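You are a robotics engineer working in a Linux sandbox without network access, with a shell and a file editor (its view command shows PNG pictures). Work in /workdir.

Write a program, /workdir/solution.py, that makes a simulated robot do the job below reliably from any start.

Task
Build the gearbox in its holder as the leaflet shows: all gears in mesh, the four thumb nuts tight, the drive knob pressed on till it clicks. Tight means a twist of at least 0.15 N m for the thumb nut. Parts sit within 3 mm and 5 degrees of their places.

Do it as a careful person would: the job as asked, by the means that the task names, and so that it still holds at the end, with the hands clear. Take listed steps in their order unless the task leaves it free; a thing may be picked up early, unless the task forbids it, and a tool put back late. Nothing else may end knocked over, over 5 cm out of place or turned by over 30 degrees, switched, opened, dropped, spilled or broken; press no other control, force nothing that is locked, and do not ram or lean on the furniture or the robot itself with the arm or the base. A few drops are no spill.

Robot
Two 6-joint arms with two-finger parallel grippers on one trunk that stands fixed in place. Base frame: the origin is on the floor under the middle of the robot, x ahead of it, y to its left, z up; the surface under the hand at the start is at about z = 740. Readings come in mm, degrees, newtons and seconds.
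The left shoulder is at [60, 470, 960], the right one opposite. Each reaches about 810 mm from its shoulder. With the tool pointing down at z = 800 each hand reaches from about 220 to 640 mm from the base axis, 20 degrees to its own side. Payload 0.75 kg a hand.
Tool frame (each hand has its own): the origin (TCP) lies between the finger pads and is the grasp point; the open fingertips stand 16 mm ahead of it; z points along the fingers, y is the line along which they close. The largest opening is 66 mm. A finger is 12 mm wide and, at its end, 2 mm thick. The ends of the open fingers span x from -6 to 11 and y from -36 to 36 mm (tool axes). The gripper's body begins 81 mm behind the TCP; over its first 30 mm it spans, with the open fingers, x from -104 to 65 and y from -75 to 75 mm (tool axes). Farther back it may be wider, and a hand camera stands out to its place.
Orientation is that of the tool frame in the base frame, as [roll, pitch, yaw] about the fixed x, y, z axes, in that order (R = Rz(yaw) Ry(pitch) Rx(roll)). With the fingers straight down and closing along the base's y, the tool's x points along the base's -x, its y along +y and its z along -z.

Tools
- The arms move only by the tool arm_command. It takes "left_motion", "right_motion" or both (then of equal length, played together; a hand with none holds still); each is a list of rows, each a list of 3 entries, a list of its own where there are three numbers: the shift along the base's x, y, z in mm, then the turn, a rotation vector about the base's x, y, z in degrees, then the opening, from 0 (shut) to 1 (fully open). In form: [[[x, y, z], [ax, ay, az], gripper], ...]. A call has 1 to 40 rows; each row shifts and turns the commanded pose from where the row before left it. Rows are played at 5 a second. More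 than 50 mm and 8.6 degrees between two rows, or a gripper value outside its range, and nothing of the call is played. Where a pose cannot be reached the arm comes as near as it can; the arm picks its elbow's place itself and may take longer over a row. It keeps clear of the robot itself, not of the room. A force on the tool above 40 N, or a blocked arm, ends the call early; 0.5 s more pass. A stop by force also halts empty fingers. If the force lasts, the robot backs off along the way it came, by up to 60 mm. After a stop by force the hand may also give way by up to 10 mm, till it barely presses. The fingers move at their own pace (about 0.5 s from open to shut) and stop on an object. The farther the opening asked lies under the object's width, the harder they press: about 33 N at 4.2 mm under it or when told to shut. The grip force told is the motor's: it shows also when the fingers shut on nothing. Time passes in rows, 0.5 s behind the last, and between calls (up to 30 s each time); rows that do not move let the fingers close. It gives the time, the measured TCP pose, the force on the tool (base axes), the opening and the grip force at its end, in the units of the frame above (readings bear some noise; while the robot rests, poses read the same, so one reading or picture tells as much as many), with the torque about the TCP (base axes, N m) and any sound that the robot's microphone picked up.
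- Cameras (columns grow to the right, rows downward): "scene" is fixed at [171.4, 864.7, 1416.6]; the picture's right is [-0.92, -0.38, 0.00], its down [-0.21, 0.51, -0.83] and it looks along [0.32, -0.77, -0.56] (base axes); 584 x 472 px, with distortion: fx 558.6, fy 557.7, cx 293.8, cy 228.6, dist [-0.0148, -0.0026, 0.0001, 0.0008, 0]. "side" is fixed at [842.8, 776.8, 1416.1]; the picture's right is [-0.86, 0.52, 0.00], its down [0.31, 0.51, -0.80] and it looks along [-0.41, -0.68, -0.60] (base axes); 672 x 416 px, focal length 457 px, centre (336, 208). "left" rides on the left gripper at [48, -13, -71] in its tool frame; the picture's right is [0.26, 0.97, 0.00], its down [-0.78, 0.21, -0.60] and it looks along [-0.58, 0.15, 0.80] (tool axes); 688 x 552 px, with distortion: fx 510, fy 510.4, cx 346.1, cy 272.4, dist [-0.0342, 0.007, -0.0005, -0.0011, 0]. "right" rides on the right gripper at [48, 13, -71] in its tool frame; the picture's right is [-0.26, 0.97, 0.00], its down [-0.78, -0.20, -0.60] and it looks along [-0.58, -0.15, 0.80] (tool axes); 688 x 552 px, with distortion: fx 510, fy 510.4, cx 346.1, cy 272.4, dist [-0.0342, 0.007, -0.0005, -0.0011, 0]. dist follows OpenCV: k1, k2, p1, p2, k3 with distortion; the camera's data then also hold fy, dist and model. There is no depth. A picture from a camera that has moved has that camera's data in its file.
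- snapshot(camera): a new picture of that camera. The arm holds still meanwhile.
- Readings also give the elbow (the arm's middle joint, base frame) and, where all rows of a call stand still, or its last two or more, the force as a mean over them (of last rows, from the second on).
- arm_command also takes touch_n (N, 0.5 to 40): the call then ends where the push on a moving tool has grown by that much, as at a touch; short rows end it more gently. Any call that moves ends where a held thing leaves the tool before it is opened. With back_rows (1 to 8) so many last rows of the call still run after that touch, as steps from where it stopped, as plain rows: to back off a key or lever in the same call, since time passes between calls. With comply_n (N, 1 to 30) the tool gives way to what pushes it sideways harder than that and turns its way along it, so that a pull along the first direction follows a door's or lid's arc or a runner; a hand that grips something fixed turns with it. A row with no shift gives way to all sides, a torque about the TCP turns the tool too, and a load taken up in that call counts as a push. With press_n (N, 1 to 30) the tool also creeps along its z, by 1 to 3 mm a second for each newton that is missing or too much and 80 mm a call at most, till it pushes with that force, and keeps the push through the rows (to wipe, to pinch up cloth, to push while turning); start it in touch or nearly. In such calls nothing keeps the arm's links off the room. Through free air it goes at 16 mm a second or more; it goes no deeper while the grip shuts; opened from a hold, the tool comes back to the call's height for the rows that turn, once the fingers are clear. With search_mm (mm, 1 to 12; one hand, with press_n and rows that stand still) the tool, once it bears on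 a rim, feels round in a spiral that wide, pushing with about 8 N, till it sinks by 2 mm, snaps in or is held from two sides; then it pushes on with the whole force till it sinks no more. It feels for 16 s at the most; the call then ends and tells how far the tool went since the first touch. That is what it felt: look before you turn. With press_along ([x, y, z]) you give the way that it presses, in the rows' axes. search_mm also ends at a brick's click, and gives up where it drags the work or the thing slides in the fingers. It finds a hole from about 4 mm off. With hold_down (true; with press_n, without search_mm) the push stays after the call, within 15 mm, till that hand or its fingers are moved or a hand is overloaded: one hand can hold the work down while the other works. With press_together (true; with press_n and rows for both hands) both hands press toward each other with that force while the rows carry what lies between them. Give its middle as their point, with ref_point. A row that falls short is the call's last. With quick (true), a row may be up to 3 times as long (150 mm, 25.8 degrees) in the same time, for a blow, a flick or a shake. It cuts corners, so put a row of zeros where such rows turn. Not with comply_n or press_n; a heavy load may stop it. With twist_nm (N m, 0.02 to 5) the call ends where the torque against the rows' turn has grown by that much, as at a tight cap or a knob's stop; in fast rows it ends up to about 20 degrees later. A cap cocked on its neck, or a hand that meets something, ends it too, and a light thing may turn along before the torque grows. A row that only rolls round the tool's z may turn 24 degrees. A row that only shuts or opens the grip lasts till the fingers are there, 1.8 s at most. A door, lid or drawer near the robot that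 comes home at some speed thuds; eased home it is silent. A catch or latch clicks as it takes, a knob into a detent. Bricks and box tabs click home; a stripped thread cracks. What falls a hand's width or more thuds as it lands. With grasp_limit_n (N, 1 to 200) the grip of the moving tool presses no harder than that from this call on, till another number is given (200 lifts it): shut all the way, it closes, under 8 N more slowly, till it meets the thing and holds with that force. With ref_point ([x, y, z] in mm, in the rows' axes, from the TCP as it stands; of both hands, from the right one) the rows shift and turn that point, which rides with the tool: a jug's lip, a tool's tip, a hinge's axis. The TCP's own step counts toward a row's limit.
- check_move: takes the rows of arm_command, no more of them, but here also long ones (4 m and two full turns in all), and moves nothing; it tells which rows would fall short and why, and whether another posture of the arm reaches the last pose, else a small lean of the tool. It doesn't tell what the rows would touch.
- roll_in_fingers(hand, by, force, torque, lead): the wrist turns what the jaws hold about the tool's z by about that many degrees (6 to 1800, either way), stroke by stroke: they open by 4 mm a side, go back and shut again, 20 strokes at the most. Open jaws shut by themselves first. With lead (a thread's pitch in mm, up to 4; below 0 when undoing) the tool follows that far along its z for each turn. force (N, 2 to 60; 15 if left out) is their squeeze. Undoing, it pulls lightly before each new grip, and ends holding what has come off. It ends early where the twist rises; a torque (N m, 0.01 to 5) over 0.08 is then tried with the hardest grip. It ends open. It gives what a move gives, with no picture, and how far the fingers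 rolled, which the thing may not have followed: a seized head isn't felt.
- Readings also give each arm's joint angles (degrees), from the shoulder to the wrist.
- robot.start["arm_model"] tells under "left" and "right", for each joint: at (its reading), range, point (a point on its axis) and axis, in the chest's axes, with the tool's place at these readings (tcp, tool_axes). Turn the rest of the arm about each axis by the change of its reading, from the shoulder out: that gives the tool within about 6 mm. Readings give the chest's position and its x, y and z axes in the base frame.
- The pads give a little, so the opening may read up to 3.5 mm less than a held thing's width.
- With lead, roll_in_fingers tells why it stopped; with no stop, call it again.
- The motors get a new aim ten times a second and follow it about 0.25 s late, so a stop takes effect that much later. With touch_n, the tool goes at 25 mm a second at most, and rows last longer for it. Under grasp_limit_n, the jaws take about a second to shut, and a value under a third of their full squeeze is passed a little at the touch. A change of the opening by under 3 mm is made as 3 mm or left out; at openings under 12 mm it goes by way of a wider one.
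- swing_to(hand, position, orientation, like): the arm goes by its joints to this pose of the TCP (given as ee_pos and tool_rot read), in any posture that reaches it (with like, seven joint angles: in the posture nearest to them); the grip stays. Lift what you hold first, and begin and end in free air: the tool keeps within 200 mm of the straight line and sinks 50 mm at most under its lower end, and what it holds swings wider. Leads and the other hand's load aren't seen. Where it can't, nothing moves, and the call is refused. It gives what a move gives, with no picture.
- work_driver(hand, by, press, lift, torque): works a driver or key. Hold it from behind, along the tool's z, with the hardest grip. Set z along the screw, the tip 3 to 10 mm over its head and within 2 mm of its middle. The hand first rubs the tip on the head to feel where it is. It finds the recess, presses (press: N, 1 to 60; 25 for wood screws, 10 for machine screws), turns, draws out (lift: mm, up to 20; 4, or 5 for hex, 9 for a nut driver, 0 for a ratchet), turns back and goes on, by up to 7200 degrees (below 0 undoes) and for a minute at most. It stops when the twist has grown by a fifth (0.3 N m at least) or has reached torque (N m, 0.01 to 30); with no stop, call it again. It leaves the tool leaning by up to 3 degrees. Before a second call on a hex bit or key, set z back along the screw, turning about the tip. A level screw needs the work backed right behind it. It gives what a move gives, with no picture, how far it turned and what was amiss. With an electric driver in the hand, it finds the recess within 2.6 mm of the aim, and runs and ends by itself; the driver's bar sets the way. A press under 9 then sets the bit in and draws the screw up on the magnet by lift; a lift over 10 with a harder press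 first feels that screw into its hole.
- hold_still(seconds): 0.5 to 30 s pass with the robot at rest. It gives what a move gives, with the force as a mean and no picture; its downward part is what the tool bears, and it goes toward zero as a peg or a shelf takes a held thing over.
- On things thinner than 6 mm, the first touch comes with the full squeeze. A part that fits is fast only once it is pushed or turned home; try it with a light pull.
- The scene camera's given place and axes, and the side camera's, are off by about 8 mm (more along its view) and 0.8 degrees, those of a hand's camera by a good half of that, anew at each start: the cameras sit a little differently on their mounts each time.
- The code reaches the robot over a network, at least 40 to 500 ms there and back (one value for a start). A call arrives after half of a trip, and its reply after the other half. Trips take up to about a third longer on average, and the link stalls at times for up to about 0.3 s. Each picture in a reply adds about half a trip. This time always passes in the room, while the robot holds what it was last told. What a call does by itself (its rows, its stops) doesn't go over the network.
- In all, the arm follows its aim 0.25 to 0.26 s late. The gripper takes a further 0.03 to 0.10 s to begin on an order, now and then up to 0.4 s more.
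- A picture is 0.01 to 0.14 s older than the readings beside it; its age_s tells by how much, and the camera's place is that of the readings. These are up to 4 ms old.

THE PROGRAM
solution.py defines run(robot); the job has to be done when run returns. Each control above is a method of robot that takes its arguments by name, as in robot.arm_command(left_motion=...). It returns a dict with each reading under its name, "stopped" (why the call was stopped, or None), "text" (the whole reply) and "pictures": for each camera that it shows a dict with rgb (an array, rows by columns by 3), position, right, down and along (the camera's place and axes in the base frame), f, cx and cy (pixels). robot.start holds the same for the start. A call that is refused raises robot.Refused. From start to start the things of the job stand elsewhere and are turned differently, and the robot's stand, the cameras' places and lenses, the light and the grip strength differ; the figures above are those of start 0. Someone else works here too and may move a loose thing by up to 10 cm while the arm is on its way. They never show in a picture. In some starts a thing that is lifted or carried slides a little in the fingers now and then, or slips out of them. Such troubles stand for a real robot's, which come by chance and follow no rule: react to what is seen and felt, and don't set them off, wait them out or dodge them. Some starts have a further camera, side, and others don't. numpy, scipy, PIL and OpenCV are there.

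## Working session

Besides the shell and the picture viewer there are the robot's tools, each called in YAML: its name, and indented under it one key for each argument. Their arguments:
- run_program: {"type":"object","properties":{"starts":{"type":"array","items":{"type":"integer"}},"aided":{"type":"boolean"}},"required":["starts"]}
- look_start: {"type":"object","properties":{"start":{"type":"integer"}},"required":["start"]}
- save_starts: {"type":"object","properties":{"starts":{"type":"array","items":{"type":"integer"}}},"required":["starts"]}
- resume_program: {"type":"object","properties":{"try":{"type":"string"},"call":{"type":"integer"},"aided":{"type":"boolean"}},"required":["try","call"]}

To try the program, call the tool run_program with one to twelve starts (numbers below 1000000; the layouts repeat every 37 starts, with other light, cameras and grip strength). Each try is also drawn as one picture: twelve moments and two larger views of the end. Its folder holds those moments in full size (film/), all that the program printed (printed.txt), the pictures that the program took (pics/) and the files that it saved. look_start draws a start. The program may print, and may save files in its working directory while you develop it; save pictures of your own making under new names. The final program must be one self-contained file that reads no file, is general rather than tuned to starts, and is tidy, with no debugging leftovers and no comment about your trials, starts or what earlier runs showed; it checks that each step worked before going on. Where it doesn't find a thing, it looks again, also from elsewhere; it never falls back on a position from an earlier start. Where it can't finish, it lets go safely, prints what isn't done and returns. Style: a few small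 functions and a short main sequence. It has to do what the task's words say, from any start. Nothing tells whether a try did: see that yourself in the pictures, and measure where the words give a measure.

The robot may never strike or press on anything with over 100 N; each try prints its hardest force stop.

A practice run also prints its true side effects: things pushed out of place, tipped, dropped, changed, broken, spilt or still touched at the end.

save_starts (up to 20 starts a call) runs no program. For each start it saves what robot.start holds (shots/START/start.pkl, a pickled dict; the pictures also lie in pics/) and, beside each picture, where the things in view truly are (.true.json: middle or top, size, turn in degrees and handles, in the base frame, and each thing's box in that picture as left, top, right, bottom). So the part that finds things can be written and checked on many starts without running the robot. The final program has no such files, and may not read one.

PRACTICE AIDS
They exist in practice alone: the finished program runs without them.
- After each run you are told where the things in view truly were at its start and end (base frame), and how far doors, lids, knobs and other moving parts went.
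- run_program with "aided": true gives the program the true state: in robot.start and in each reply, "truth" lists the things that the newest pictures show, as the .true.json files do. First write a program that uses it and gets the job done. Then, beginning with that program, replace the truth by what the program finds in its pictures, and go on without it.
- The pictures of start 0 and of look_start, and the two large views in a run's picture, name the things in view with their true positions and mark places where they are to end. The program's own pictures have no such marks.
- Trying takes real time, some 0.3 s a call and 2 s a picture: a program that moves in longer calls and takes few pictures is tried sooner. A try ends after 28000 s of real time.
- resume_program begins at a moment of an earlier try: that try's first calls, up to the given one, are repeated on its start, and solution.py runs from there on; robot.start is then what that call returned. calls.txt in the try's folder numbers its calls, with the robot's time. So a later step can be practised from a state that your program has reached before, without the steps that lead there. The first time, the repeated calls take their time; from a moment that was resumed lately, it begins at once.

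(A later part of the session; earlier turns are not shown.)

```bash
cd /workdir/dev; cat parts.py cell.py
```

```text
from arm import *

TABLE, PLATE = 740.0, 754.2
STUDS = 35.355 * np.array([(1, 1), (-1, 1), (-1, -1), (1, -1)])
STUD_TOP, SHAFT_TOP = 84.2, 99.7
PAD = np.array([3.2, 0, 13])
PINS = 24 * np.array([(1, 0), (-0.5, 0.866), (-0.5, -0.866)])


def plate_shape():
    """The base plate with its studs, from the middle of its top."""
    m = Shape()
    for s in (-1, 1):
        m.line((50.1 * s, -45, 0), (50.1 * s, 45, 0), 30)
        m.line((-45, 50.1 * s, 0), (45, 50.1 * s, 0), 30)
    for x, y in STUDS:
        m.wall(2.9, 2, STUD_TOP - 4, x, y, 20)
        m.tube(2.9, 0, STUD_TOP - 3, x, y)
        m.circle(1.9, STUD_TOP, x, y, 12)
        m.circle(2.9, 0, x, y, 12)
    m.circle(12.3, 0)
    m.box(50.1, 50.1, -10, 0)
    return m


def holder_shape():
    """The base plate in its holder."""
    m = plate_shape()
    for s in (-1, 1):
        m.line((64.9 * s, -68, -10), (64.9 * s, 68, -10), 20)
        m.line((-58, 74.9 * s, -10), (58, 74.9 * s, -10), 20)
    for x, y in np.sign(STUDS):
        m.circle(3.95, -9.55, 57.07 * x, 67.08 * y, 12)
    m.box(64.9, 74.9, -13, -10)
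    return m


def finger_corners(width, side):
    """Corners of one finger in the tool's frame."""
    levels = ((16.3, -1, 8.4, -0.1, 1.5), (-18, -23.4, 14.7, 3.5, 17.3), (-35, -30, 18, 5.2, 26), (-75, -32, 25, 5.2, 28))
    return np.array([(x, side * (width / 2 + y), z) for z, *span in levels for x in span[:2] for y in span[2:]])


def fingers_shape(width):
    m = Shape()
    for side in (-1, 1):
        m.hull(finger_corners(width, side))
    return m


def skin(corners):
    """Points about 5 mm apart on the faces of a solid, given as four corners for each of its levels."""
    rings = np.array(corners, float).reshape(-1, 4, 3)[:, [0, 1, 3, 2]]
    faces = [rings[0]] + [(a[k - 1], a[k], b[k], b[k - 1]) for a, b in zip(rings, rings[1:]) for k in range(4)]
    points = []
    for a, b, c, d in faces:
        for u in np.linspace(0, 1, int(np.linalg.norm(c - d) / 5) + 2):
            points.append(np.linspace(a + u * (b - a), d + u * (c - d), int(np.linalg.norm(d - a) / 5) + 2))
    return np.vstack(points)


FINGER_SKIN = skin(finger_corners(0, 1))
BODY_SKIN = np.vstack([skin([(x, y, z) for z in levels for x in (x0, x1) for y in (-half, half)]) for x0, x1, half, *levels in
                       ((-40, 35, 77, -84, -110), (38, 66, 27, -66, -92), (-104, -40, 30, -81, -100), (-30, 35, 35, -110, -190))])


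def hand_skin(*openings):
    return np.vstack([BODY_SKIN] + [(FINGER_SKIN + (0, w / 2, 0)) * (1, side, 1) for w in openings for side in (-1, 1)])


def clearance(points, posts):
    """How near the points come to upright cylinders (x, y, radius, top)."""
    posts = posts[(posts[:, :2] + posts[:, 2:3] + 20 > points[:, :2].min(0)).all(1) &
                  (posts[:, :2] - posts[:, 2:3] - 20 < points[:, :2].max(0)).all(1)]
    points = points[points[:, 2] < posts[:, 3].max(initial=0) + 20]
    side = np.hypot(points[:, :1] - posts[:, 0], points[:, 1:2] - posts[:, 1]) - posts[:, 2]
    return np.maximum(side, points[:, 2:] - posts[:, 3]).min(initial=20)


def carrier_shape(disc, planets=0):
    """A carrier's disc and pins, with so many planets on them."""
    m = Shape()
    m.drum(28.9, disc - 7.1, disc, n=60)
    for x, y in PINS[planets:]:
        m.pin(disc, disc + 19.55, x, y)
    for x, y in PINS[:planets]:
        m.drum(7.47, disc + 12.1, disc + 21.1, x, y, 4.12)
        m.tube(13, disc, disc + 12, x, y)
    return m


def output_shape():
    m = carrier_shape(26.15)
    m.drum(12, 0, 9)
    m.tube(15, 9, 19)
    return m


def middle_shape():
    m = carrier_shape(28.8)
    m.gear(12.5)
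    m.tube(7, 12.5, 21.7)
    return m


def planet_shape():
    m = Shape()
    m.gear(12.1)
    m.drum(7.47, 12.1, 21.1, bore=4.12)
    return m


def shaft_shape(foot):
    m = Shape()
    m.pin(foot, 52.5)
    return m


def sun_shape():
    m = shaft_shape(22.7)
    m.gear(12.9)
    m.drum(6.9, 12.9, 22.7)
    return m


def housing_shape(height, bore):
    m = Shape()
    m.drum(44, 0, height, n=80)
    m.tubes[0] = (0, 0, 44, bore, 0, height)
    for x, y in STUDS:
        m.drum(6.97, 0, height, x, y, 3.29, 24)
    return m


def ring_shape():
    m = housing_shape(29.5, 38.7)
    m.circle(38.7, 0, n=60)
    for k in range(36):
        for s in (-1, 1):
            m.line(*apply(turn(z=10 * k), [(35, 0.62 * s, 29.5), (38.5, 1.7 * s, 29.5)]), 2)
    return m


def cover_shape():
    m = housing_shape(15.8, 0)
    m.drum(15.95, 15.8, 25.8, bore=11.95, n=40)
    m.circle(5.9, 19.2, n=20)
    return m


def bearing_shape():
    m = Shape()
    m.drum(10.97, 0, 7, bore=4.34)
    m.circle(9.41, 7)
    m.circle(6.03, 7, n=24)
    return m


def nut_shape():
    m = Shape()
    m.drum(11.03, 5.1, 14.6, bore=3.23, n=40)
    m.drum(8.2, 0, 5.1, n=24)
    return m


def knob_shape():
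    m = Shape()
    m.drum(24.05, 7.8, 19.8, n=60)
    m.tube(10, 0, 7.8)
    return m


class Part:
    """One kind of part, upright, from the middle of its foot.

    colour: limits of hue, saturation and brightness (the table's is 1). period: the turn after which it looks
    the same, 0 if round. posts: upright cylinders (x, y, radius, top) that hold it, the first being its body.
    grip: the width between the pads, and the height of the fingertips."""

    def __init__(self, name, count, shape, colour, period, posts, grip, feet=(TABLE,)):
        self.name, self.count, self.shape, self.colour, self.period, self.feet = name, count, shape, colour, period, feet
        self.posts, (self.width, self.tips) = np.array(posts, float), grip
        self.radius, self.height = (np.hypot(*self.posts[:, :2].T) + self.posts[:, 2]).max(), self.posts[:, 3].max()

    def yaws(self, step):
        return np.arange(0, self.period or 1, step)

    def copies(self):
        """The turns that leave the part as it is."""
        return [turn(z=a) for a in np.arange(0, 360, self.period or 10)]

    def grips(self, lean):
        """Poses of the tool, from the part, in which it can be gripped at this lean."""
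        lowest = 3.3 * np.cos(np.radians(lean)) + 5.2 * np.sin(np.radians(lean))
        tool = shift(z=self.tips + lowest) @ leaning(0, lean) @ shift(*-PAD)
        if self is RING:
            return [turn(z=a) @ shift(39.3) @ turn(z=b) @ tool for a in (-15, -5, 5, 15) for b in (-90, 90)]
        if self in (OUTPUT, MIDDLE):
            return [shift(*PINS[0]) @ turn(z=180 + a) @ tool for a in range(-90, 91, 10)]
        return [turn(z=a) @ tool for a in self.yaws(10)]

    def posts_at(self, T):
        tops = apply(T, np.c_[self.posts[:, :2], self.posts[:, 3]])
        return np.c_[tops[:, :2], self.posts[:, 2], tops[:, 2]]


HOLDER = holder_shape()
ORANGE = (14, 29, 0.63, 1, 0.5, 9)
OUTPUT = Part('output carrier', 1, output_shape(), ORANGE, 120, [(0, 0, 29, 26.2)] + [(x, y, 3.9, 45.7) for x, y in PINS], (7.8, 33))
MIDDLE = Part('middle carrier', 1, middle_shape(), (208, 236, 0.5, 1, 0.3, 9), 120,
              [(0, 0, 29, 28.8)] + [(x, y, 3.9, 48.4) for x, y in PINS], (7.8, 35.5))
RING = Part('ring gear', 2, ring_shape(), (-30, 330, 0, 0.27, 0.36, 1.3), 90,
            [(0, 0, 44, 29.5)] + [(x, y, 7, 29.5) for x, y in STUDS], (9.4, 19))
PLANET = Part('planet gear', 6, planet_shape(), (41, 60, 0.7, 1, 0.3, 9), 30, [(0, 0, 7.5, 21.1), (0, 0, 13.6, 12.1)], (15, 13.6))
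SUN = Part('sun gear', 1, sun_shape(), (-15, 13, 0.62, 1, 0.2, 9), 30, [(0, 0, 3.9, 52.5), (0, 0, 7, 22.7), (0, 0, 13.6, 13)], (7.8, 30))
COVER = Part('cover', 1, cover_shape(), (155, 195, 0.45, 1, 0.15, 9), 90,
             [(0, 0, 16, 25.8), (0, 0, 44, 15.8)] + [(x, y, 7, 15.8) for x, y in STUDS], (31.9, 17.3))
BEARING = Part('ball bearing', 1, bearing_shape(), (208, 240, 0.33, 1, 0.3, 9), 0, [(0, 0, 11, 7)], (22, 2), (TABLE + 16, TABLE))
NUT = Part('thumb nut', 4, nut_shape(), (-30, 330, 0, 0.5, 0, 0.5), 0, [(0, 0, 11, 14.6)], (22, 5))
KNOB = Part('drive knob', 1, knob_shape(), ORANGE, 0, [(0, 0, 24.3, 19.8)], (48.3, 9))
PARTS = (OUTPUT, MIDDLE, RING, PLANET, SUN, COVER, BEARING, NUT, KNOB)
GEARS = (MIDDLE, PLANET, SUN)
from arm import *
from parts import *

ERROR_SPREAD = np.array([1.5, 1, 1, 4, 3, 3, 4, 4, 4, 0.3, 0.3, 0.3, 8, 5, 3, 0.35, 0.35])
STANDING, CASING = (10, 10, 1.0, 0.2, 0.2, 10), (1, 1, 0.5, 0.1, 0.1, 0.4)
CORE_IN_VIEW, CORE_UNDER_LOAD = (1.5, 1.5, 0.1, 0.1, 0.1, 5), (0.4, 0.4, 0.4, 0.1, 0.1, 1.5)
WOOD = (24, 42, 0.35, 0.75, 0.3, 9)
SWEEP = ((15, 260, -30), (12, 440, -10), (-8, 440, -10), (-15, 260, -30), (-28, 440, -10),
         (-42, 270, -30), (-48, 440, -12), (-66, 400, -22), (-68, 270, -30))
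HOLDER_VIEWS = ((0, 0, 0, 280), (-15, 0, 0, 260), (0, -30, 0, 240), (15, 0, -30, 220), (30, -30, 0, 230),
                (32, 0, 0, 200), (30, 30, 0, 230), (15, 0, 30, 220), (0, 30, 0, 240), (0, 0, 60, 320), (0, 0, -60, 320))
PLATFORM = (185 - 1e5, 0, 1e5, 833)


class Unfinished(Exception):
    pass


class View(Picture):
    """A hand camera's picture, with the posture in which it was taken."""

    def __init__(self, arm):
        super().__init__(arm.look())
        self.arm, self.q = arm, arm.q
        self.fingers, self.hsv = (fingers_shape(arm.width), inv(arm.mount)), None
        hidden = np.zeros(self.rgb.shape[:2], np.uint8)
        for side in (-1, 1):
            corners = finger_corners(arm.width, side)
            corners[12:] = (corners[8:12] + corners[12:]) / 2
            cv2.fillConvexPoly(hidden, cv2.convexHull(self.project(apply(inv(arm.mount), corners)).astype(np.int32)), 1)
        self.clear = cv2.dilate(hidden, np.ones((9, 9))) == 0

    @property
    def camera(self):
        return self.arm.pose_at(self.q) @ self.arm.mount

    def on_level(self, uv, z):
        """Where the rays through these pixels meet the level z."""
        C = self.camera
        rays = self.rays(uv) @ C[:3, :3].T
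        return C[:3, 3] + rays * (z - C[2, 3]) / np.minimum(rays[:, 2:], -0.05)

    def mask(self, colour):
        """The pixels of this colour, leaving out the hand's own fingers."""
        if self.hsv is None:
            self.hsv = cv2.cvtColor(self.smooth / 255, cv2.COLOR_RGB2HSV)
            self.hsv[..., 0] = (self.hsv[..., 0] + 30) % 360 - 30
            wood = cv2.inRange(self.hsv, (24, 0.35, 0.15), (42, 0.68, 1)) > 0
            self.hsv[..., 2] /= np.percentile(self.hsv[wood, 2], 60) if wood.any() else 0.6
        return (cv2.inRange(self.hsv, colour[0::2], colour[1::2]) > 0) & self.clear

    def match(self, shape, guesses, reach, spread, others=()):
        """Best fit near these poses (base frame): the pose, the share of edge matched, and the share in view."""
        C = inv(self.camera)
        others = [self.fingers] + [(other, C @ T) for other, T in others]
        starts = self.search(shape, [C @ T for T in guesses], reach, others)[:3]
        fits = [self.fit(shape, T, spread, others, (5, 3, 2, 2), prior=C @ self.settle(inv(C) @ T, guesses[0])) for _, T in starts]
        if not fits:
            return guesses[0], 0.0, 0.0
        T, share, _ = max(fits, key=lambda fit: fit[1])
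        eye = inv(T)[:3, 3]
        return inv(C) @ T, share, len(self.outline(shape, T, others)[0]) / (~shape.hides(shape.samples(eye)[0], eye)).sum()

    def settle(self, T, like):
        """T moved along its line of sight to the height of the other pose, and tilted as that is."""
        eye = self.camera[:3, 3]
        place = eye + (T[:3, 3] - eye) * (like[2, 3] - eye[2]) / (T[2, 3] - eye[2])
        return frame(place, (like @ turn(z=yaw_of(inv(like) @ T)))[:3, :3])

    def spot(self, part, foot, known=()):
        """Share of matched edge and pose of each such part that stands at this level, away from the known places."""
        found, wood = [], self.mask(WOOD)
        mask = cv2.morphologyEx(self.mask(part.colour).astype(np.uint8), cv2.MORPH_CLOSE, np.ones((3, 3)))
        for pixels in blobs(cv2.morphologyEx(mask, cv2.MORPH_OPEN, np.ones((2, 2)))):
            points = self.on_level(pixels, foot + 0.7 * part.posts[0, 3] * (part is not SUN) + 10 * (part is SUN))
            (x, y), radius = cv2.minEnclosingCircle(points[:, :2].astype(np.float32))
            if not 0.6 * part.radius < radius < 1.25 * part.radius + 12 or not within_reach(x, y) or \
                    any(np.hypot(x - T[0, 3], y - T[1, 3]) < part.radius for T in known):
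                continue
            around = Shape()
            around.circle(max(part.radius, 26 * (part is BEARING)) + 18, TABLE, x, y)
            uv = self.project(apply(inv(self.camera), around.points)).astype(int).clip(0, self.size - 1)
            if wood[uv[:, 1], uv[:, 0]].mean() < 0.3:
                continue
            guesses = [shift(x, y, foot) @ turn(z=a) for a in part.yaws(max(part.period / 18, 5))]
            T, share, seen = self.match(part.shape, guesses, 8 + part.radius / 3, STANDING)
            if share > 0.6 and seen > 0.7 and abs(T[2, 3] - foot) < 5:
                found.append((share * seen, upright(T)))
        return found


def within_reach(x, y):
    return x > 150 and np.hypot(x - 60, abs(y) - 470) < 800


def blobs(mask, least=30):
    count, labels, stats, _ = cv2.connectedComponentsWithStats(mask.astype(np.uint8))
    return [np.argwhere(labels == k)[:, ::-1] for k in range(1, count) if stats[k, cv2.CC_STAT_AREA] >= least]


class Thing:
    """A part as last seen: on the table, or built in."""

    def __init__(self, part, pose):
        self.part, self.shape, self.pose, self.built = part, part.shape, pose, False


class Cell:
    """The two arms and what is known of the table."""

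    def __init__(self, robot):
        self.arms = [Arm(robot, 'left'), Arm(robot, 'right')]
        self.holder, self.sightings, self.things, self.stand, self.busy = None, [], [], None, None
        self.casing, self.core, self.load = plate_shape(), None, None

    def park(self, arm):
        arm.move(shift(z=max(0, 960 - arm.pose[2, 3])) @ arm.pose, shift(*arm.shoulder[:2], 1010) @ shift(270) @ leaning(0, 0))
        arm.anchored = False

    def use(self, arm):
        """Get the other arm out of this one's way."""
        for other in self.arms:
            if other is not arm and other.name == self.busy:
                self.park(other)
        self.busy = arm.name

    def sweep(self, arm, swing=0):
        """Pictures of this arm's half of the table."""
        views, side = [], np.sign(arm.shoulder[1])
        self.use(arm)
        arm.move(shift(z=max(0, 960 - arm.pose[2, 3])) @ arm.pose, settle=False)
        for bearing, reach, lean in SWEEP:
            arm.move(shift(*arm.shoulder[:2], 1010) @ turn(z=side * bearing + swing) @ shift(reach) @ leaning(0, lean), opening=66)
            views.append(View(arm))
        return views

    def spot_holder(self, views):
        """The holder's pose as the best of these pictures shows it, or None."""
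        best, pose = 170, None
        for view in views:
            red, blue = view.smooth[..., 0], view.smooth[..., 2]
            white = ((blue > 0.7 * red) & (blue > 1.6 * np.median(blue))).astype(np.uint8)
            for pixels in blobs(cv2.morphologyEx(white, cv2.MORPH_OPEN, np.ones((13, 13))), 2000):
                (x, y), size, yaw = cv2.minAreaRect(view.on_level(pixels[::7], PLATE)[:, :2].astype(np.float32))
                if 75 < min(size) and max(size) < 135:
                    guesses = [inv(view.camera) @ shift(x, y, PLATE + z) @ turn(z=yaw + a + b)
                               for z in (-20, 0, 20) for a in (0, 90) for b in (-5, 0, 5)]
                    T, share = self.fit_holder(view, guesses, 30)[:2]
                    merit = share ** 2 * len(view.outline(HOLDER, T, [view.fingers])[0])
                    if merit > best:
                        best, pose = merit, upright(view.camera @ T)
        return pose

    def fit_holder(self, view, guesses, reach):
        fits = [view.fit(HOLDER, T, (20, 20, 20, 5, 5, 5), [view.fingers], (10, 8, 6, 4, 3, 2, 2))
                for _, T in view.search(HOLDER, guesses, reach, [view.fingers])[:3]]
        return max(fits, key=lambda fit: fit[1], default=(np.eye(4), 0.0, None))

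    def view_pose(self, arm, point, lean, swing, roll, distance, floor):
        """Tool pose from which the camera looks at the point, as near as the arm gets."""
        R = leaning(arm.bearing(point) + swing, lean) @ turn(z=roll)
        T = shift(*(point - apply(R @ arm.mount, (0, 0, distance)))) @ R
        T[2, 3] = max(T[2, 3], floor)
        for _ in range(60):
            if solve_joints(inv(arm.foot) @ T)[1] > 585:
                T[:2, 3] -= 0.01 * (T[:2, 3] - arm.shoulder[:2])
        return T

    def calibrate(self, arm):
        """Look at the holder from many sides, and learn the arm's errors from what is seen."""
        seen = 0
        self.use(arm)
        for lean, swing, roll, distance in HOLDER_VIEWS:
            arm.move(self.view_pose(arm, apply(self.holder, (0, 0, 35)), lean, swing, roll, distance, PLATE + 145))
            view = View(arm)
            guesses = [inv(view.camera) @ self.holder @ shift(z=z) @ turn(z=a)
                       for z in ((-20, -10, 0, 10, 20) if seen < 4 else (0,)) for a in ((-6, -3, 0, 3, 6) if seen < 4 else (0,))]
            T, share, info = self.fit_holder(view, guesses, 110 if seen < 4 else 30)
            if share > 0.62:
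                seen += 1
                self.add_sighting(view, T, info)
                self.adjust()
        return seen >= 7

    def add_sighting(self, view, T, info):
        spread = np.linalg.inv(info) + np.diag(np.square([0.15, 0.15, 0.15, 0.04, 0.04, 0.04]))
        self.sightings.append((view.arm, view.q, T, np.linalg.cholesky(np.linalg.inv(spread)).T))

    def adjust(self):
        """The arms' errors and the holder's place that agree best with all sightings."""
        def misses(x):
            self.holder = shift(x[0], x[1], PLATE) @ turn(z=x[2])
            for arm, errors in zip(self.arms, x[3:].reshape(2, -1)):
                arm.set_errors(errors)
            return np.array([W @ twist(inv(arm.pose_at(q) @ arm.mount @ T) @ self.holder) for arm, q, T, W in self.sightings])

        x = np.concatenate([self.holder[:2, 3], [yaw_of(self.holder)]] + [arm.errors for arm in self.arms])
        hold = np.diag(np.r_[0, 0, 0, np.tile(1 / ERROR_SPREAD ** 2, 2)])
        for _ in range(2):
            miss = misses(x)
            J = np.stack([(misses(x + 1e-3 * e) - miss) / 1e-3 for e in np.eye(len(x))], 2)
            weight = np.ones(len(miss))
            for _ in range(8):
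                step = -np.linalg.solve(np.einsum('n,nij,nik->jk', weight, J, J) + hold,
                                        np.einsum('n,nij,ni->j', weight, J, miss) + hold @ x)
                weight = 1 / (1 + ((miss + J @ step) ** 2).sum(1) / 25)
            x = x + step
        return misses(x)

    def note(self, views):
        """Add the parts that these pictures show and that are not known yet."""
        for part in PARTS:
            missing = part.count - sum(thing.part is part for thing in self.things)
            known = [thing.pose for thing in self.things]
            found = [find for view in views for foot in part.feet for find in view.spot(part, foot, known)] if missing else []
            for merit, T in sorted(found, key=lambda find: -find[0]):
                if missing and merit > 0.68 and self.is_free(T[:2, 3], part.radius / 2):
                    self.things.append(Thing(part, T))
                    missing -= 1
                    if part is BEARING and T[2, 3] > TABLE + 8:
                        self.stand = T[:2, 3]
        return len(self.things) == sum(part.count for part in PARTS)

    def is_free(self, place, radius):
        return np.abs(apply(inv(self.holder), (*place, PLATE))[:2]).max() > 50 + radius and \
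            all(np.linalg.norm(place - thing.pose[:2, 3]) > radius + 0.8 * thing.part.radius for thing in self.things)

    def is_over_gearbox(self, T):
        return np.abs((inv(self.holder) @ T)[:2, 3]).max() < 60

    def posts(self, but=None, at=None):
        """All that stands up from the table, as upright cylinders; for work at the gearbox, not its wide bodies."""
        posts = [(*apply(self.holder, (x, y, 0))[:2], 3, PLATE + STUD_TOP) for x, y in STUDS]
        posts += [(*apply(self.holder, (x, y, 0))[:2], 29, PLATE) for x in (-30, 30) for y in (-30, 30)] + [PLATFORM]
        bearing, inside = but is not None and but.part is BEARING, at is not None and self.is_over_gearbox(at)
        if self.stand is not None and not bearing:
            posts += [(*self.stand, 35, TABLE + 6), (*self.stand, 7, TABLE + 23)]
        for thing in self.things:
            if thing is not but:
                posts += [post for post in thing.part.posts_at(thing.pose)
                          if not (thing.built and inside) or post[2] < 12 or post[3] > PLATE + 80 and not bearing]
        return np.array(posts)

    def around(self, thing, T):
        """Shapes and poses of what may hide part of a thing at this pose."""
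        near = [(other.part.shape, other.pose) for other in self.things
                if other is not thing and np.linalg.norm(other.pose[:2, 3] - T[:2, 3]) < 100]
        return near + [(HOLDER, self.holder)]

    def register(self, view):
        """The small shift at which this picture shows the gearbox; the pose of its loose core is brought up to date."""
        C = inv(view.camera)
        others = [view.fingers] + ([(self.load.part.shape, C @ self.load.pose)] if self.load else [])
        T, share, _ = view.fit(self.casing, C @ self.holder, CASING, others, (8, 6, 4, 3, 2, 2), about=shift(z=50))
        error = inv(C) @ T @ inv(self.holder) if share > 0.58 else np.eye(4)
        say('  casing', twist(shift(z=-50) @ inv(self.holder) @ inv(C) @ T @ shift(z=50)), 'share %.2f' % share, len(view.outline(self.casing, T, others)[0]))  # dev
        LOG[-1].setdefault('fits', []).append((self.casing, T))  # dev
        if self.core:
            C = C @ error
            others += [(self.casing, C @ self.holder)] + [(t.shape, C @ t.pose) for t in self.things if t.built and t.part is BEARING]
            T, share, _ = view.fit(self.core.shape, C @ self.core.pose, CORE_UNDER_LOAD if self.load else CORE_IN_VIEW, others,
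                                   (10, 8, 6, 4, 3, 2, 2))
            say('  core', twist(inv(self.core.pose) @ inv(C) @ T), twist(inv(self.holder) @ inv(C) @ T), 'share %.2f' % share, len(view.outline(self.core.shape, T, others)[0]))  # dev
            LOG[-1]['fits'].append((self.core.shape, T))  # dev
            if share > 0.55:
                self.core.pose = shift(*(inv(C) @ T)[:2, 3], self.core.pose[2, 3]) @ turn(z=yaw_of(inv(C) @ T))
        return error

    def watch(self, arm, point, distance=190, swing=0):
        """A picture of the point from above, with the hand clear of everything."""
        self.use(arm)
        lean = np.clip((np.linalg.norm(point[:2] - arm.shoulder[:2]) - 640) / 4, 0, 25) - np.clip((330 - point[0]) / 3, 0, 30)
        T, posts = self.view_pose(arm, point, lean, swing, 0, distance, TABLE + 70), self.posts()
        while clearance(apply(T, hand_skin(66)), posts) < 18:
            T = self.view_pose(arm, point, lean, swing, 0, distance, T[2, 3] + 10)
        self.travel(arm, T, opening=66)
        return View(arm)

    def travel(self, arm, T, hang=20, **options):
        """Go straight to the pose if the way is clear, else up, over and down; hang is how far the load reaches down."""
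        high = PLATE + 112 + hang
        A = arm.pose
        hand, posts = hand_skin(arm.opening, options.get('opening', arm.opening)), self.posts()
        if self.load is None and all(clearance(apply(U, hand), posts) > 10 for U in arm.path(A, T, 12)):
            return arm.move(T, speed=25, **options)
        if A[2, 3] < high - 3:
            arm.move(shift(z=high - A[2, 3]) @ A, speed=25, settle=False)
        return arm.move(*[shift(z=high - T[2, 3]) @ T][:int(T[2, 3] < high - 3)], T, **options)
```

```bash
cd /workdir/dev; cat vis.py; cat tools.py; nproc; free -g
```

```text
import cv2
import numpy as np
from scipy.spatial import ConvexHull
from scipy.spatial.transform import Rotation


def frame(pos=(0, 0, 0), rot=None):
    T = np.eye(4)
    T[:3, 3] = pos
    if rot is not None:
        T[:3, :3] = rot
    return T


def turn(x=0.0, y=0.0, z=0.0):
    return frame(rot=Rotation.from_rotvec([x, y, z], degrees=True).as_matrix())


def shift(x=0.0, y=0.0, z=0.0):
    return frame((x, y, z))


def inv(T):
    return frame(-T[:3, :3].T @ T[:3, 3], T[:3, :3].T)


def apply(T, P):
    return np.asarray(P, float) @ T[:3, :3].T + T[:3, 3]


def twist(T):
    return np.r_[T[:3, 3], Rotation.from_matrix(T[:3, :3]).as_rotvec(degrees=True)]


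def untwist(v):
    return shift(*v[:3]) @ turn(*v[3:])


def yaw_of(T):
    return np.degrees(np.arctan2(T[1, 0] - T[0, 1], T[0, 0] + T[1, 1]))


def tilt_of(T):
    return np.degrees(np.arccos(np.clip(T[2, 2], -1, 1)))


def upright(T):
    return shift(*T[:3, 3]) @ turn(z=yaw_of(T))


def wrap(angle, period=360):
    return (angle + period / 2) % period - period / 2


class Shape:
    """Edges that a part shows, and the solids that hide what lies behind it."""

    def __init__(self):
        self.points, self.tangents = np.zeros((0, 3)), np.zeros((0, 3))
        self.walls, self.tubes, self.hulls = np.zeros((0, 4)), [], []

    def edge(self, P, T):
        self.points, self.tangents = np.r_[self.points, P], np.r_[self.tangents, T]

    def circle(self, r, z, x=0.0, y=0.0, n=40):
        a = np.arange(n) * 2 * np.pi / n
        self.edge(np.c_[x + r * np.cos(a), y + r * np.sin(a), np.full(n, z)], np.c_[-np.sin(a), np.cos(a), 0 * a])

    def line(self, p, q, n):
        p, q = np.array(p, float), np.array(q, float)
        self.edge(p + np.outer((np.arange(n) + 0.5) / n, q - p), np.tile((q - p) / np.linalg.norm(q - p), (n, 1)))

    def wall(self, r, z0, z1, x=0.0, y=0.0, n=6):
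        z = z0 + (np.arange(n) + 0.5) / n * (z1 - z0)
        self.walls = np.r_[self.walls, np.c_[np.full(n, x), np.full(n, y), z, np.full(n, r)]]

    def tube(self, r, z0, z1, x=0.0, y=0.0, bore=0.0):
        self.tubes.append((x, y, r, bore, z0, z1))

    def drum(self, r, z0, z1, x=0.0, y=0.0, bore=0.0, n=32):
        self.circle(r, z1, x, y, n)
        self.circle(r, z0, x, y, n)
        self.wall(r, z0, z1, x, y, n // 6)
        self.tube(r, z0, z1, x, y, bore)
        if bore:
            self.circle(bore, z1, x, y, n * 2 // 3)

    def pin(self, z0, z1, x=0.0, y=0.0):
        """A steel pin with a chamfered top."""
        self.drum(3.9, z0, z1 - 1.4, x, y, n=12)
        self.wall(3.9, z0, z1 - 1.4, x, y, 8)
        self.circle(2.65, z1, x, y, 12)
        self.tube(2.65, z1 - 1.6, z1, x, y)

    def gear(self, height):
        """Twelve teeth with pointed ends, one of them along x."""
        self.tube(9.5, 0, height)
        lo, hi = 1.4, height - 1.4
        for k in range(12):
            T = turn(z=30 * k)
            self.hull(apply(T, [(r, s * w, z) for r, w in ((9, 1.6), (11.8, 1.6), (13.6, 0.55)) for s in (-1, 1) for z in (lo, hi)]))
            for s in (-1, 1):
                self.line(*apply(T, [(13.6, 0.55 * s, lo), (13.6, 0.55 * s, hi)]), 3)
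                self.line(*apply(T, [(10, 0.95 * s, height), (12, 0.95 * s, height)]), 2)
                for z in (lo, hi):
                    self.line(*apply(T, [(11.8, 1.6 * s, z), (13.6, 0.55 * s, z)]), 1)
                    self.line(*apply(T, [(10, 1.6 * s, z), (11.8, 1.6 * s, z)]), 1)

    def hull(self, corners):
        self.hulls.append(np.unique(ConvexHull(corners).equations.round(6), axis=0))

    def box(self, hx, hy, z0, z1, x=0.0, y=0.0):
        self.hull([(x + i * hx, y + j * hy, z) for i in (-1, 1) for j in (-1, 1) for z in (z0, z1)])

    def add(self, other, z):
        """Take in another shape of round parts, raised by z."""
        self.edge(other.points + (0, 0, z), other.tangents)
        self.walls = np.r_[self.walls, other.walls + (0, 0, z, 0)]
        self.tubes += [(*tube[:4], tube[4] + z, tube[5] + z) for tube in other.tubes]

    def samples(self, eye):
        """Points and tangents of all edges, with the outlines of round walls as seen from the eye."""
        d = eye[:2] - self.walls[:, :2]
        a, b = np.arctan2(d[:, 1], d[:, 0]), np.arccos(np.minimum(self.walls[:, 3] / np.hypot(*d.T), 1))
        sides = [self.walls[:, :3] + self.walls[:, 3:] * np.c_[np.cos(c), np.sin(c), 0 * c] for c in (a + b, a - b)]
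        return np.vstack([self.points] + sides), np.r_[self.tangents, np.tile([0, 0, 1.0], (2 * len(d), 1))]

    def hides(self, P, eye):
        """Which points lie behind this shape's solids; all in the shape's own frame."""
        D = eye - P
        span = np.linalg.norm(D, axis=1)
        D = D / span[:, None] + 1e-9
        hidden = np.zeros(len(P), bool)
        for x, y, r, bore, z0, z1 in self.tubes:
            t = (np.array([[z0 + 0.05], [z1 - 0.05]]) - P[:, 2]) / D[:, 2]
            lo, hi = np.maximum(t.min(0), 0), np.minimum(t.max(0), span)
            a, off = (D[:, :2] ** 2).sum(1), P[:, :2] - (x, y)
            mid = -(off * D[:, :2]).sum(1) / a
            miss = (off ** 2).sum(1) - mid ** 2 * a
            inside = []
            for radius in (r - 0.05, bore + 0.05):
                half = np.sqrt(np.maximum(radius ** 2 - miss, 0) / a)
                inside.append(np.maximum(np.minimum(hi, mid + half) - np.maximum(lo, mid - half), 0))
            hidden |= inside[0] - inside[1] > 0.2
        for planes in self.hulls:
            rate, gap = D @ planes[:, :3].T, P @ planes[:, :3].T + planes[:, 3] + 0.05
            t = -gap / rate
            lo = np.maximum(np.where(rate < 0, t, -1e9).max(1), 0)
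            hidden |= np.minimum(np.where(rate > 0, t, 1e9).min(1), span) - lo > 0.2
        return hidden


class Picture:
    """One camera picture; poses handed to it are in the camera's frame."""

    def __init__(self, data):
        self.rgb = np.ascontiguousarray(data['rgb'])
        self.focal = np.array([data['f'], data.get('fy', data['f'])])
        self.centre = np.array([data['cx'], data['cy']])
        self.dist = np.array(data.get('dist', np.zeros(5)), float)
        self.size = np.array(self.rgb.shape[1::-1])
        self.smooth = cv2.GaussianBlur(self.rgb.astype(np.float32), (0, 0), 0.7)
        self._slopes = None

    def project(self, P):
        x, y = (P[:, :2] / np.maximum(P[:, 2:], 1.0)).T
        k1, k2, p1, p2, _ = self.dist
        r2 = np.minimum(x * x + y * y, 2.0)
        k = 1 + k1 * r2 + k2 * r2 * r2
        return self.centre + self.focal * np.c_[x * k + 2 * p1 * x * y + p2 * (r2 + 2 * x * x),
                                                y * k + 2 * p2 * x * y + p1 * (r2 + 2 * y * y)]

    def rays(self, uv):
        K = np.array([[self.focal[0], 0, self.centre[0]], [0, self.focal[1], self.centre[1]], [0, 0, 1]])
        flat = cv2.undistortPoints(np.array(uv, float).reshape(-1, 1, 2), K, self.dist).reshape(-1, 2)
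        return np.c_[flat, np.ones(len(flat))]

    def colours(self, uv):
        uv = uv.astype(np.float32)
        flat = uv.reshape(len(uv), -1, 2)
        out = cv2.remap(self.smooth, flat[..., 0], flat[..., 1], cv2.INTER_LINEAR, borderMode=cv2.BORDER_REPLICATE)
        return out.reshape(uv.shape[:-1] + (3,))

    def outline(self, shape, T, others=()):
        """Index, point, pixel and picture normal of each edge sample that is in plain view."""
        eye = inv(T)[:3, 3]
        P, tangent = shape.samples(eye)
        C = apply(T, P)
        uv = self.project(C)
        along = self.project(apply(T, P + 0.1 * tangent)) - uv
        length = np.linalg.norm(along, axis=1)
        seen = (C[:, 2] > 20) & (uv > 4).all(1) & (uv < self.size - 5).all(1) & (length * C[:, 2] > 10)
        seen[seen] = ~shape.hides(P[seen], eye)
        for other, U in others:
            seen[seen] = ~other.hides(apply(inv(U), C[seen]), inv(U)[:3, 3])
        return np.flatnonzero(seen), P[seen], uv[seen], along[seen, ::-1] * (1, -1) / length[seen, None]

    def find_edges(self, uv, normal, reach):
        """Offset along each normal to the likeliest colour step, and that step's strength."""
        s = np.arange(-np.ceil(reach) - 1, np.ceil(reach) + 1.1, 0.5)
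        line = uv[:, None] + s[:, None] * normal[:, None]
        side = normal[:, None, ::-1] * (1, -1)
        profile = sum(self.colours(line + k * side) for k in (-1.2, 0, 1.2)) / 3
        step = np.linalg.norm(profile[:, 2:] - profile[:, :-2], axis=2)
        light = np.sqrt(profile[:, 2:-2].mean(2) + 25) / 10
        peak = (step[:, 1:-1] >= step[:, 2:]) & (step[:, 1:-1] > step[:, :-2])
        merit = peak * np.sqrt(step[:, 1:-1] / light) * np.exp(-0.5 * (s[2:-2] / (0.7 * reach)) ** 2)
        best, rows = merit.argmax(1), np.arange(len(uv))
        a, b, c = (step[rows, best + k] for k in range(3))
        offset = s[best + 2] + 0.25 * (a - c) / np.minimum(a - 2 * b + c, -1e-6)
        found = merit[rows, best] > 0
        return offset * found, b * found / light[rows, best]

    def slopes(self):
        """Half-size maps of how strongly the colour changes in each of eight directions."""
        if self._slopes is None:
            small = np.sqrt(cv2.pyrDown(self.smooth) + 10)
            gx, gy = (cv2.Sobel(small, cv2.CV_32F, *d, scale=0.125) for d in ((1, 0), (0, 1)))
            maps = [np.linalg.norm(gx * np.cos(a) + gy * np.sin(a), axis=2) for a in np.arange(8) * np.pi / 8]
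            sharp = [np.minimum(np.maximum(maps[i] - maps[(i + 4) % 8], 0), 0.7) for i in range(8)]
            self._slopes = [cv2.GaussianBlur(cv2.dilate(m, np.ones((3, 3))), (0, 0), 1.0).astype(np.float32) for m in sharp]
        return self._slopes

    def search(self, shape, guesses, reach, others=()):
        """The guesses, each swung about the camera to where its outline matches best; best first."""
        k = int(reach // 2) + 1
        maps = [np.pad(m, k) for m in self.slopes()]
        found = []
        for T in guesses:
            _, P, uv, normal = self.outline(shape, T, others)
            if len(uv) < 12:
                continue
            pick = slice(None, None, 1 + len(uv) // 250)
            bins = np.round(np.arctan2(normal[pick, 1], normal[pick, 0]) * 8 / np.pi).astype(int) % 8
            score = sum(maps[b][v:v + 2 * k + 1, u:u + 2 * k + 1] for b, (u, v) in zip(bins, (uv[pick] / 2).round().astype(int)))
            move = 2.0 * (np.array(np.unravel_index(score.argmax(), score.shape))[::-1] - k)
            a, b = (r / np.linalg.norm(r) for r in self.rays([uv.mean(0), uv.mean(0) + move]))
            found.append((score.max() / len(bins), turn(*np.degrees(np.cross(a, b))) @ T))
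        return sorted(found, key=lambda f: -f[0])

    def fit(self, shape, T, spread, others=(), reaches=(6, 4, 3, 2, 2), prior=None, about=np.eye(4)):
        """Pose whose edges lie on the picture's, held near the prior by spread (mm, degrees) in a frame on the shape.

        Also gives the share of the visible edge that was matched, and the pose's information matrix."""
        prior = T if prior is None else prior
        hold = np.array([twist(inv(about) @ untwist(e) @ about) for e in 0.01 * np.eye(6)]) * 100 / spread
        hold = hold @ hold.T
        share, info = 0.0, hold
        for reach in reaches:
            _, P, uv, normal = self.outline(shape, T, others)
            if len(P) < 12:
                return T, 0.0, hold
            offset, strength = self.find_edges(uv, normal, reach)
            goal = uv + offset[:, None] * normal
            trust = np.clip((strength - 1.5) / 5, 0, 1)
            for _ in range(3):
                C = apply(T, P)
                miss = ((goal - self.project(C)) * normal).sum(1)
                g = normal * self.focal / C[:, 2:]
                g = np.c_[g, -(g * C[:, :2]).sum(1) / C[:, 2]] @ T[:3, :3]
                J = np.c_[g, np.radians(np.cross(P, g))]
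                w = trust / (1 + (miss / (0.2 * reach + 0.1)) ** 2)
                info = J.T @ (J * w[:, None]) + hold
                T = T @ untwist(np.linalg.solve(info, J.T @ (w * miss) + hold @ twist(inv(T) @ prior)))
            share = float(np.mean((np.abs(miss) < 1.0) & (strength > 2.5)))
        return T, share, info
from vis import *
import pickle
from scipy.optimize import least_squares
def campose(p):
    R=np.array([p['right'],p['down'],p['along']]).T
    U,_,V=np.linalg.svd(R); return frame(p['position'],U@V)
def toolpose(rd,h): return frame(rd[h+'_ee_pos'],Rotation.from_euler('xyz',rd[h+'_tool_rot'],degrees=True).as_matrix())
def draw(pic,items,scale=2,crop=True,pad=25,others=(),flip=True,gain=1.3):
    im=cv2.resize(np.clip(pic.rgb*float(gain),0,255).astype(np.uint8),None,fx=scale,fy=scale,interpolation=cv2.INTER_CUBIC); A=[]
    for k,(sh,T) in enumerate(items):
        _,P,uv,n=pic.outline(sh,T,[it for j,it in enumerate(items) if j!=k]+list(others))
        if not len(uv): continue
        off,st=pic.find_edges(uv,n,2); A.append(uv)
        for (u,v),o,s in zip(uv,off,st):
            cv2.circle(im,(int(((u+.5)*scale-.5)*16),int(((v+.5)*scale-.5)*16)),14,(0,255,0) if abs(o)<1 and s>2.5 else (255,0,255),-1,cv2.LINE_AA,4)
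    if crop and A:
        A=np.vstack(A); a=np.maximum(A.min(0)-pad,0)*scale; b=(A.max(0)+pad)*scale
        im=im[int(a[1]):int(b[1]),int(a[0]):int(b[0])]
    return np.ascontiguousarray(im[::-1,::-1] if flip else im)
def montage(ims,name,cols=3,cell=(520,420),labels=None):
    rows=(len(ims)+cols-1)//cols; W=np.zeros((rows*cell[1],cols*cell[0],3),np.uint8)
    for i,im in enumerate(ims):
        s=min(cell[0]/im.shape[1],cell[1]/im.shape[0]); im=cv2.resize(im,None,fx=s,fy=s,interpolation=cv2.INTER_AREA if s<1 else cv2.INTER_CUBIC)[:cell[1],:cell[0]].copy()
        if labels: cv2.putText(im,str(labels[i]),(3,16),0,.5,(255,255,255),1,cv2.LINE_AA)
        W[(i//cols)*cell[1]:(i//cols)*cell[1]+im.shape[0],(i%cols)*cell[0]:(i%cols)*cell[0]+im.shape[1]]=im
    cv2.imwrite('/workdir/pics/'+name+'.png',W[...,::-1])
def fitshape(make,par,free,views,reaches=(4,3,2,2),spread=(20,20,20,5,5,5),verbose=True):
    """views: list of [pic,T,others]; Gauss-Newton over shape parameters and poses"""
    par=dict(par)
    for reach in reaches:
        sh=make(**par); S=[make(**{**par,k:par[k]+.01}) for k in free]; n=len(free)
        H=np.eye(n)/4.; b=np.zeros(n); keep=[]
        for v in views:
            pic,T,oth=v
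            T,share,_=pic.fit(sh,T,spread,oth,(reach,)); v[1]=T
            idx,P,uv,nr=pic.outline(sh,T,oth)
            if len(idx)<12: continue
            off,st=pic.find_edges(uv,nr,reach); w=np.clip((st-1.5)/5,0,1)/(1+(off/(.25*reach+.1))**2)
            eye=inv(T)[:3,3]
            Js=np.array([((pic.project(apply(T,s.samples(eye)[0][idx]))-uv)*nr).sum(1)/.01 for s in S]).T
            Jp=np.array([((pic.project(apply(T@untwist(e*.01),P))-uv)*nr).sum(1)/.01 for e in np.eye(6)]).T
            A=Jp.T@(Jp*w[:,None])+np.diag(1/np.square(spread)); B=Jp.T@(Js*w[:,None]); r=Jp.T@(w*off)
            H+=Js.T@(Js*w[:,None])-B.T@np.linalg.solve(A,B); b+=Js.T@(w*off)-B.T@np.linalg.solve(A,r); keep.append((v,A,B,r,share))
        d=np.linalg.solve(H,b)
        for k,x in zip(free,d): par[k]+=x
        for v,A,B,r,_ in keep: v[1]=v[1]@untwist(np.linalg.solve(A,r-B@d))
    if verbose: print({k:f'{par[k]:.2f}±{s:.2f}' for k,s in zip(free,np.sqrt(np.diag(np.linalg.inv(H))))},'share',np.round([k[4] for k in keep],2) if len(keep)<16 else np.round(np.percentile([k[4] for k in keep],[0,25,50,100]),2))
    return par

def load(run,sel=None):
    """cell with the run's calibration and a View for each logged picture"""
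    import cell as C
    D=pickle.load(open(f'/workdir/runs/{run}/log.pkl','rb'))
    class Rb: start=pickle.load(open('/workdir/shots/0/start.pkl','rb'))
    c=C.Cell(Rb); c.holder=D['holder']; A={a.name:a for a in c.arms}
    for h,e in D['cal'].items(): A[h].set_errors(np.r_[e[0],e[1],np.zeros(5)] if len(e)==2 else e)
    if run in('011_start0','011_start21'):
        x=pickle.load(open('k5.pkl','rb'))[run[-1]=='1']; A['left'].set_errors(x[4:21]); A['right'].set_errors(x[22:39]); c.holder=shift(*x[:3])@turn(z=x[3])
    V=[]
    for i,l in enumerate(D['log']):
        if sel is not None and i not in sel: V.append(None); continue
        if l['pic']['rgb'].ndim<3: l['pic']['rgb']=cv2.imdecode(l['pic']['rgb'],1)
        a=A[l['cam']]; a.q=l['q']; a.width=l['width']; a.look=lambda l=l:l['pic']
        v=C.View(a); v.tag=l['tag']; v.log=l; V.append(v)
    return c,V,D
np.set_printoptions(suppress=True,precision=2,linewidth=170)
def show(v,gain=1.3): return np.clip(v.rgb[::-1,::-1]*gain,0,255).astype(np.uint8)

def shape_of(d):
    s=Shape(); s.__dict__.update(d); return s
def calls(run):
    """per call: hand, aims (true command, joints) of its rows, q before, q after, reply, options"""
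    import cell as C
    c,_,D=load(run,[]); A={a.name:a for a in c.arms}; cmd={}; out=[]; last={}
    for n,k,kw,r in D['trace']:
        if k=='swing_to':
            h=kw['hand']; cmd[h]=frame(kw['position'],Rotation.from_euler('xyz',kw['orientation'],degrees=True).as_matrix()); rows=[[[0,0,0],[0,0,0],0]]
        elif k=='arm_command': h='left' if 'left_motion' in kw else 'right'; rows=kw[h+'_motion']
        else: continue
        a=A[h]; aims=[]
        if h in cmd:
            for p,w,g in rows:
                cmd[h]=frame(cmd[h][:3,3]+np.round(p,1),(turn(*np.round(w,2))@cmd[h])[:3,:3]); aims.append(C.solve_joints(inv(shift(*a.shoulder))@cmd[h])[0])
        a.read(r)
        if aims: out.append(dict(n=n,hand=h,kind=k,aims=np.array(aims),q0=last.get(h,a.q),q=a.q,r=r,kw=kw,arm=a))
        last[h]=a.q
        if r['stopped']: cmd.pop(h,None)
    return out
2
               total        used        free      shared  buff/cache   available
Mem:               3           0           3           0           0           3
Swap:              0           0           0
```

```bash
cd /workdir; for s in 1 2 3 5 6 7 14 27; do echo "--- $s"; grep -E '^(==|Not done|[a-z ]+: |missing)' runs/021_start$s/printed.txt | sed -e 's/ cpu [0-9]*//' -e 's/call //' | tr '\n' ';' | cut -c1-1700; echo; done
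```

```text
--- 1
== survey: 91 t 138 real 281;== output carrier 1: 112 t 196 real 369;== ring gear 1: 149 t 252 real 499;== planet gear 1: 187 t 311 real 610;== planet gear 2: 222 t 359 real 700;== planet gear 3: 247 t 399 real 768;middle carrier: it is not where it was;== setback 1: 251 t 408 real 782;== middle carrier 1: 276 t 443 real 847;== ring gear 2: 310 t 492 real 940;== planet gear 4: 347 t 548 real 1049;== planet gear 5: 374 t 589 real 1130;planet gear: the right arm stopped in row 6 (right hand): the force on the tool passed its limit at 40 N (the readings are from after the stop); the commanded pose is now the measured one;== setback 2: 385 t 610 real 1155;planet gear: it is not in the fingers;== setback 3: 402 t 635 real 1188;Not done: the right arm stopped in row 2 (right hand): the force on the tool passed its limit at 40 N (the readings are from after the stop); the commanded pose is now the measured one.;

--- 2
== survey: 91 t 155 real 310;== output carrier 1: 117 t 221 real 402;== ring gear 1: 150 t 275 real 507;== planet gear 1: 172 t 314 real 570;== planet gear 2: 198 t 359 real 655;== planet gear 3: 247 t 450 real 798;== middle carrier 1: 268 t 483 real 849;== ring gear 2: 296 t 531 real 937;== planet gear 4: 349 t 625 real 1106;== planet gear 5: 390 t 703 real 1236;== planet gear 6: 430 t 770 real 1347;sun gear: it does not go in;== setback 1: 479 t 848 real 1579;== sun gear 1: 520 t 913 real 1726;== cover 1: 551 t 959 real 1818;== ball bearing 1: 592 t 1023 real 1971;== thumb nut 1: 616 t 1070 real 2063;== down 1: 652 t 1148 real 2289;== thumb nut 2: 673 t 1193 real 2385;== down 2: 709 t 1271 real 2704;== thumb nut 3: 730 t 1313 real 2820;== down 3: 783 t 1410 real 3286;== thumb nut 4: 803 t 1456 real 3446;== down 4: 839 t 1533 real 3796;Not done: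 a thumb nut does not get tight.;== end 1 setbacks; down 4;

--- 3
== survey: 91 t 142 real 281;== output carrier 1: 115 t 206 real 379;== ring gear 1: 149 t 258 real 494;== planet gear 1: 205 t 342 real 665;== planet gear 2: 231 t 386 real 735;planet gear: it is not in the fingers;== setback 1: 256 t 438 real 809;== planet gear 3: 281 t 476 real 880;== middle carrier 1: 301 t 507 real 939;== ring gear 2: 331 t 554 real 1027;== planet gear 4: 359 t 599 real 1110;== planet gear 5: 386 t 640 real 1187;== planet gear 6: 448 t 732 real 1432;sun gear: it does not go in;== setback 2: 503 t 813 real 1676;== sun gear 1: 533 t 858 real 1782;== cover 1: 565 t 906 real 1869;== ball bearing 1: 591 t 944 real 1940;== thumb nut 1: 613 t 981 real 2009;== down 1: 673 t 1108 real 2441;== thumb nut 2: 710 t 1179 real 2592;== down 2: 770 t 1306 real 3160;Not done: no way was found to take the thumb nut to its place.;== end 2 setbacks; down 2;

--- 5
missing 17;== survey: 215 t 402 real 654;== output carrier 1: 239 t 449 real 718;== ring gear 1: 274 t 515 real 825;== planet gear 1: 301 t 568 real 911;== planet gear 2: 324 t 611 real 973;== planet gear 3: 349 t 663 real 1055;middle carrier: it does not go in;== setback 1: 415 t 784 real 1294;== middle carrier 1: 446 t 840 real 1386;== ring gear 2: 475 t 893 real 1486;== planet gear 4: 502 t 942 real 1575;planet gear: it is not in the fingers;== setback 2: 510 t 962 real 1601;== planet gear 5: 538 t 1011 real 1707;planet gear: it lies badly in the fingers;== setback 3: 577 t 1082 real 1896;planet gear: it lies badly in the fingers;== setback 4: 616 t 1154 real 2055;== planet gear 6: 655 t 1227 real 2214;sun gear: it does not go in;== setback 5: 707 t 1327 real 2477;sun gear: it does not go in;== setback 6: 763 t 1430 real 2752;== sun gear 1: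 798 t 1492 real 2893;== cover 1: 828 t 1548 real 3001;== ball bearing 1: 857 t 1601 real 3100;== thumb nut 1: 910 t 1702 real 3395;== down 1: 974 t 1855 real 3807;== thumb nut 2: 999 t 1902 real 3923;== down 2: 1059 t 2047 real 4381;thumb nut: it does not go in;== setback 7: 1112 t 2146 real 4691;Not done: dev budget.;== end 7 setbacks; down 2;

--- 6
== survey: 91 t 151 real 288;== output carrier 1: 113 t 201 real 367;== ring gear 1: 163 t 287 real 522;== planet gear 1: 189 t 332 real 598;== planet gear 2: 215 t 378 real 668;== planet gear 3: 241 t 422 real 739;middle carrier: it lies badly in the fingers;== setback 1: 279 t 480 real 876;== middle carrier 1: 311 t 532 real 960;== ring gear 2: 341 t 582 real 1053;== planet gear 4: 365 t 625 real 1128;== planet gear 5: 408 t 693 real 1261;== planet gear 6: 431 t 730 real 1335;== sun gear 1: 483 t 810 real 1517;== cover 1: 512 t 857 real 1600;== ball bearing 1: 533 t 890 real 1664;thumb nut: it is not in the fingers;== setback 2: 539 t 903 real 1684;== thumb nut 1: 567 t 949 real 1785;== down 1: 640 t 1104 real 2237;== thumb nut 2: 673 t 1163 real 2400;== down 2: 789 t 1387 real 3358;thumb nut: it does not go in;== setback 3: 845 t 1477 real 3634;== thumb nut 3: 876 t 1529 real 3747;== down 3: 992 t 1746 real 4622;== thumb nut 4: 1013 t 1784 real 4712;== down 4: 1090 t 1947 real 5560;Not done: a thumb nut does not get tight.;== end 3 setbacks; down 4;

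--- 7
missing 17;== survey: 215 t 410 real 665;Not done: no output carrier can be found.;== end 0 setbacks; survey;

--- 14
== survey: 91 t 169 real 313;== output carrier 1: 112 t 231 real 399;== ring gear 1: 148 t 297 real 519;== planet gear 1: 171 t 340 real 589;== planet gear 2: 201 t 392 real 676;== planet gear 3: 228 t 442 real 756;== middle carrier 1: 271 t 515 real 895;== ring gear 2: 298 t 565 real 981;== planet gear 4: 336 t 628 real 1101;== planet gear 5: 381 t 717 real 1234;planet gear: it is not in the fingers;== setback 1: 406 t 773 real 1306;== planet gear 6: 432 t 817 real 1397;sun gear: it does not go in;== setback 2: 492 t 918 real 1665;sun gear: it does not go in;== setback 3: 543 t 1008 real 1923;== sun gear 1: 570 t 1056 real 2025;cover: the right arm stopped in row 6 (right hand): the held thing left the tool; the commanded pose is now the measured one;== setback 4: 579 t 1078 real 2052;Not done: it is not in the fingers.;== end 4 setbacks; sun gear 1;

--- 27
== survey: 91 t 158 real 305;== output carrier 1: 113 t 213 real 391;== ring gear 1: 149 t 271 real 502;== planet gear 1: 185 t 334 real 612;== planet gear 2: 213 t 385 real 696;== planet gear 3: 257 t 468 real 827;== middle carrier 1: 291 t 519 real 918;== ring gear 2: 324 t 574 real 1015;== planet gear 4: 351 t 622 real 1103;== planet gear 5: 374 t 661 real 1177;== planet gear 6: 396 t 698 real 1258;== sun gear 1: 426 t 751 real 1369;== cover 1: 456 t 800 real 1460;== ball bearing 1: 482 t 843 real 1540;== thumb nut 1: 503 t 889 real 1628;== down 1: 530 t 946 real 1772;== thumb nut 2: 569 t 1035 real 1909;== down 2: 600 t 1104 real 2094;== setback 1: 639 t 1173 real 2251;== setback 2: 793 t 1413 real 2693;thumb nut: it is not where it was;== setback 3: 812 t 1461 real 2771;thumb nut: it does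 not go in;== setback 4: 866 t 1548 real 3099;thumb nut: it cannot be made out in the fingers;== setback 5: 883 t 1578 real 3154;thumb nut: it cannot be made out in the fingers;== setback 6: 902 t 1614 real 3214;thumb nut: it cannot be made out in the fingers;== setback 7: 919 t 1646 real 3269;Not done: dev budget.;== end 7 setbacks; down 2;
```

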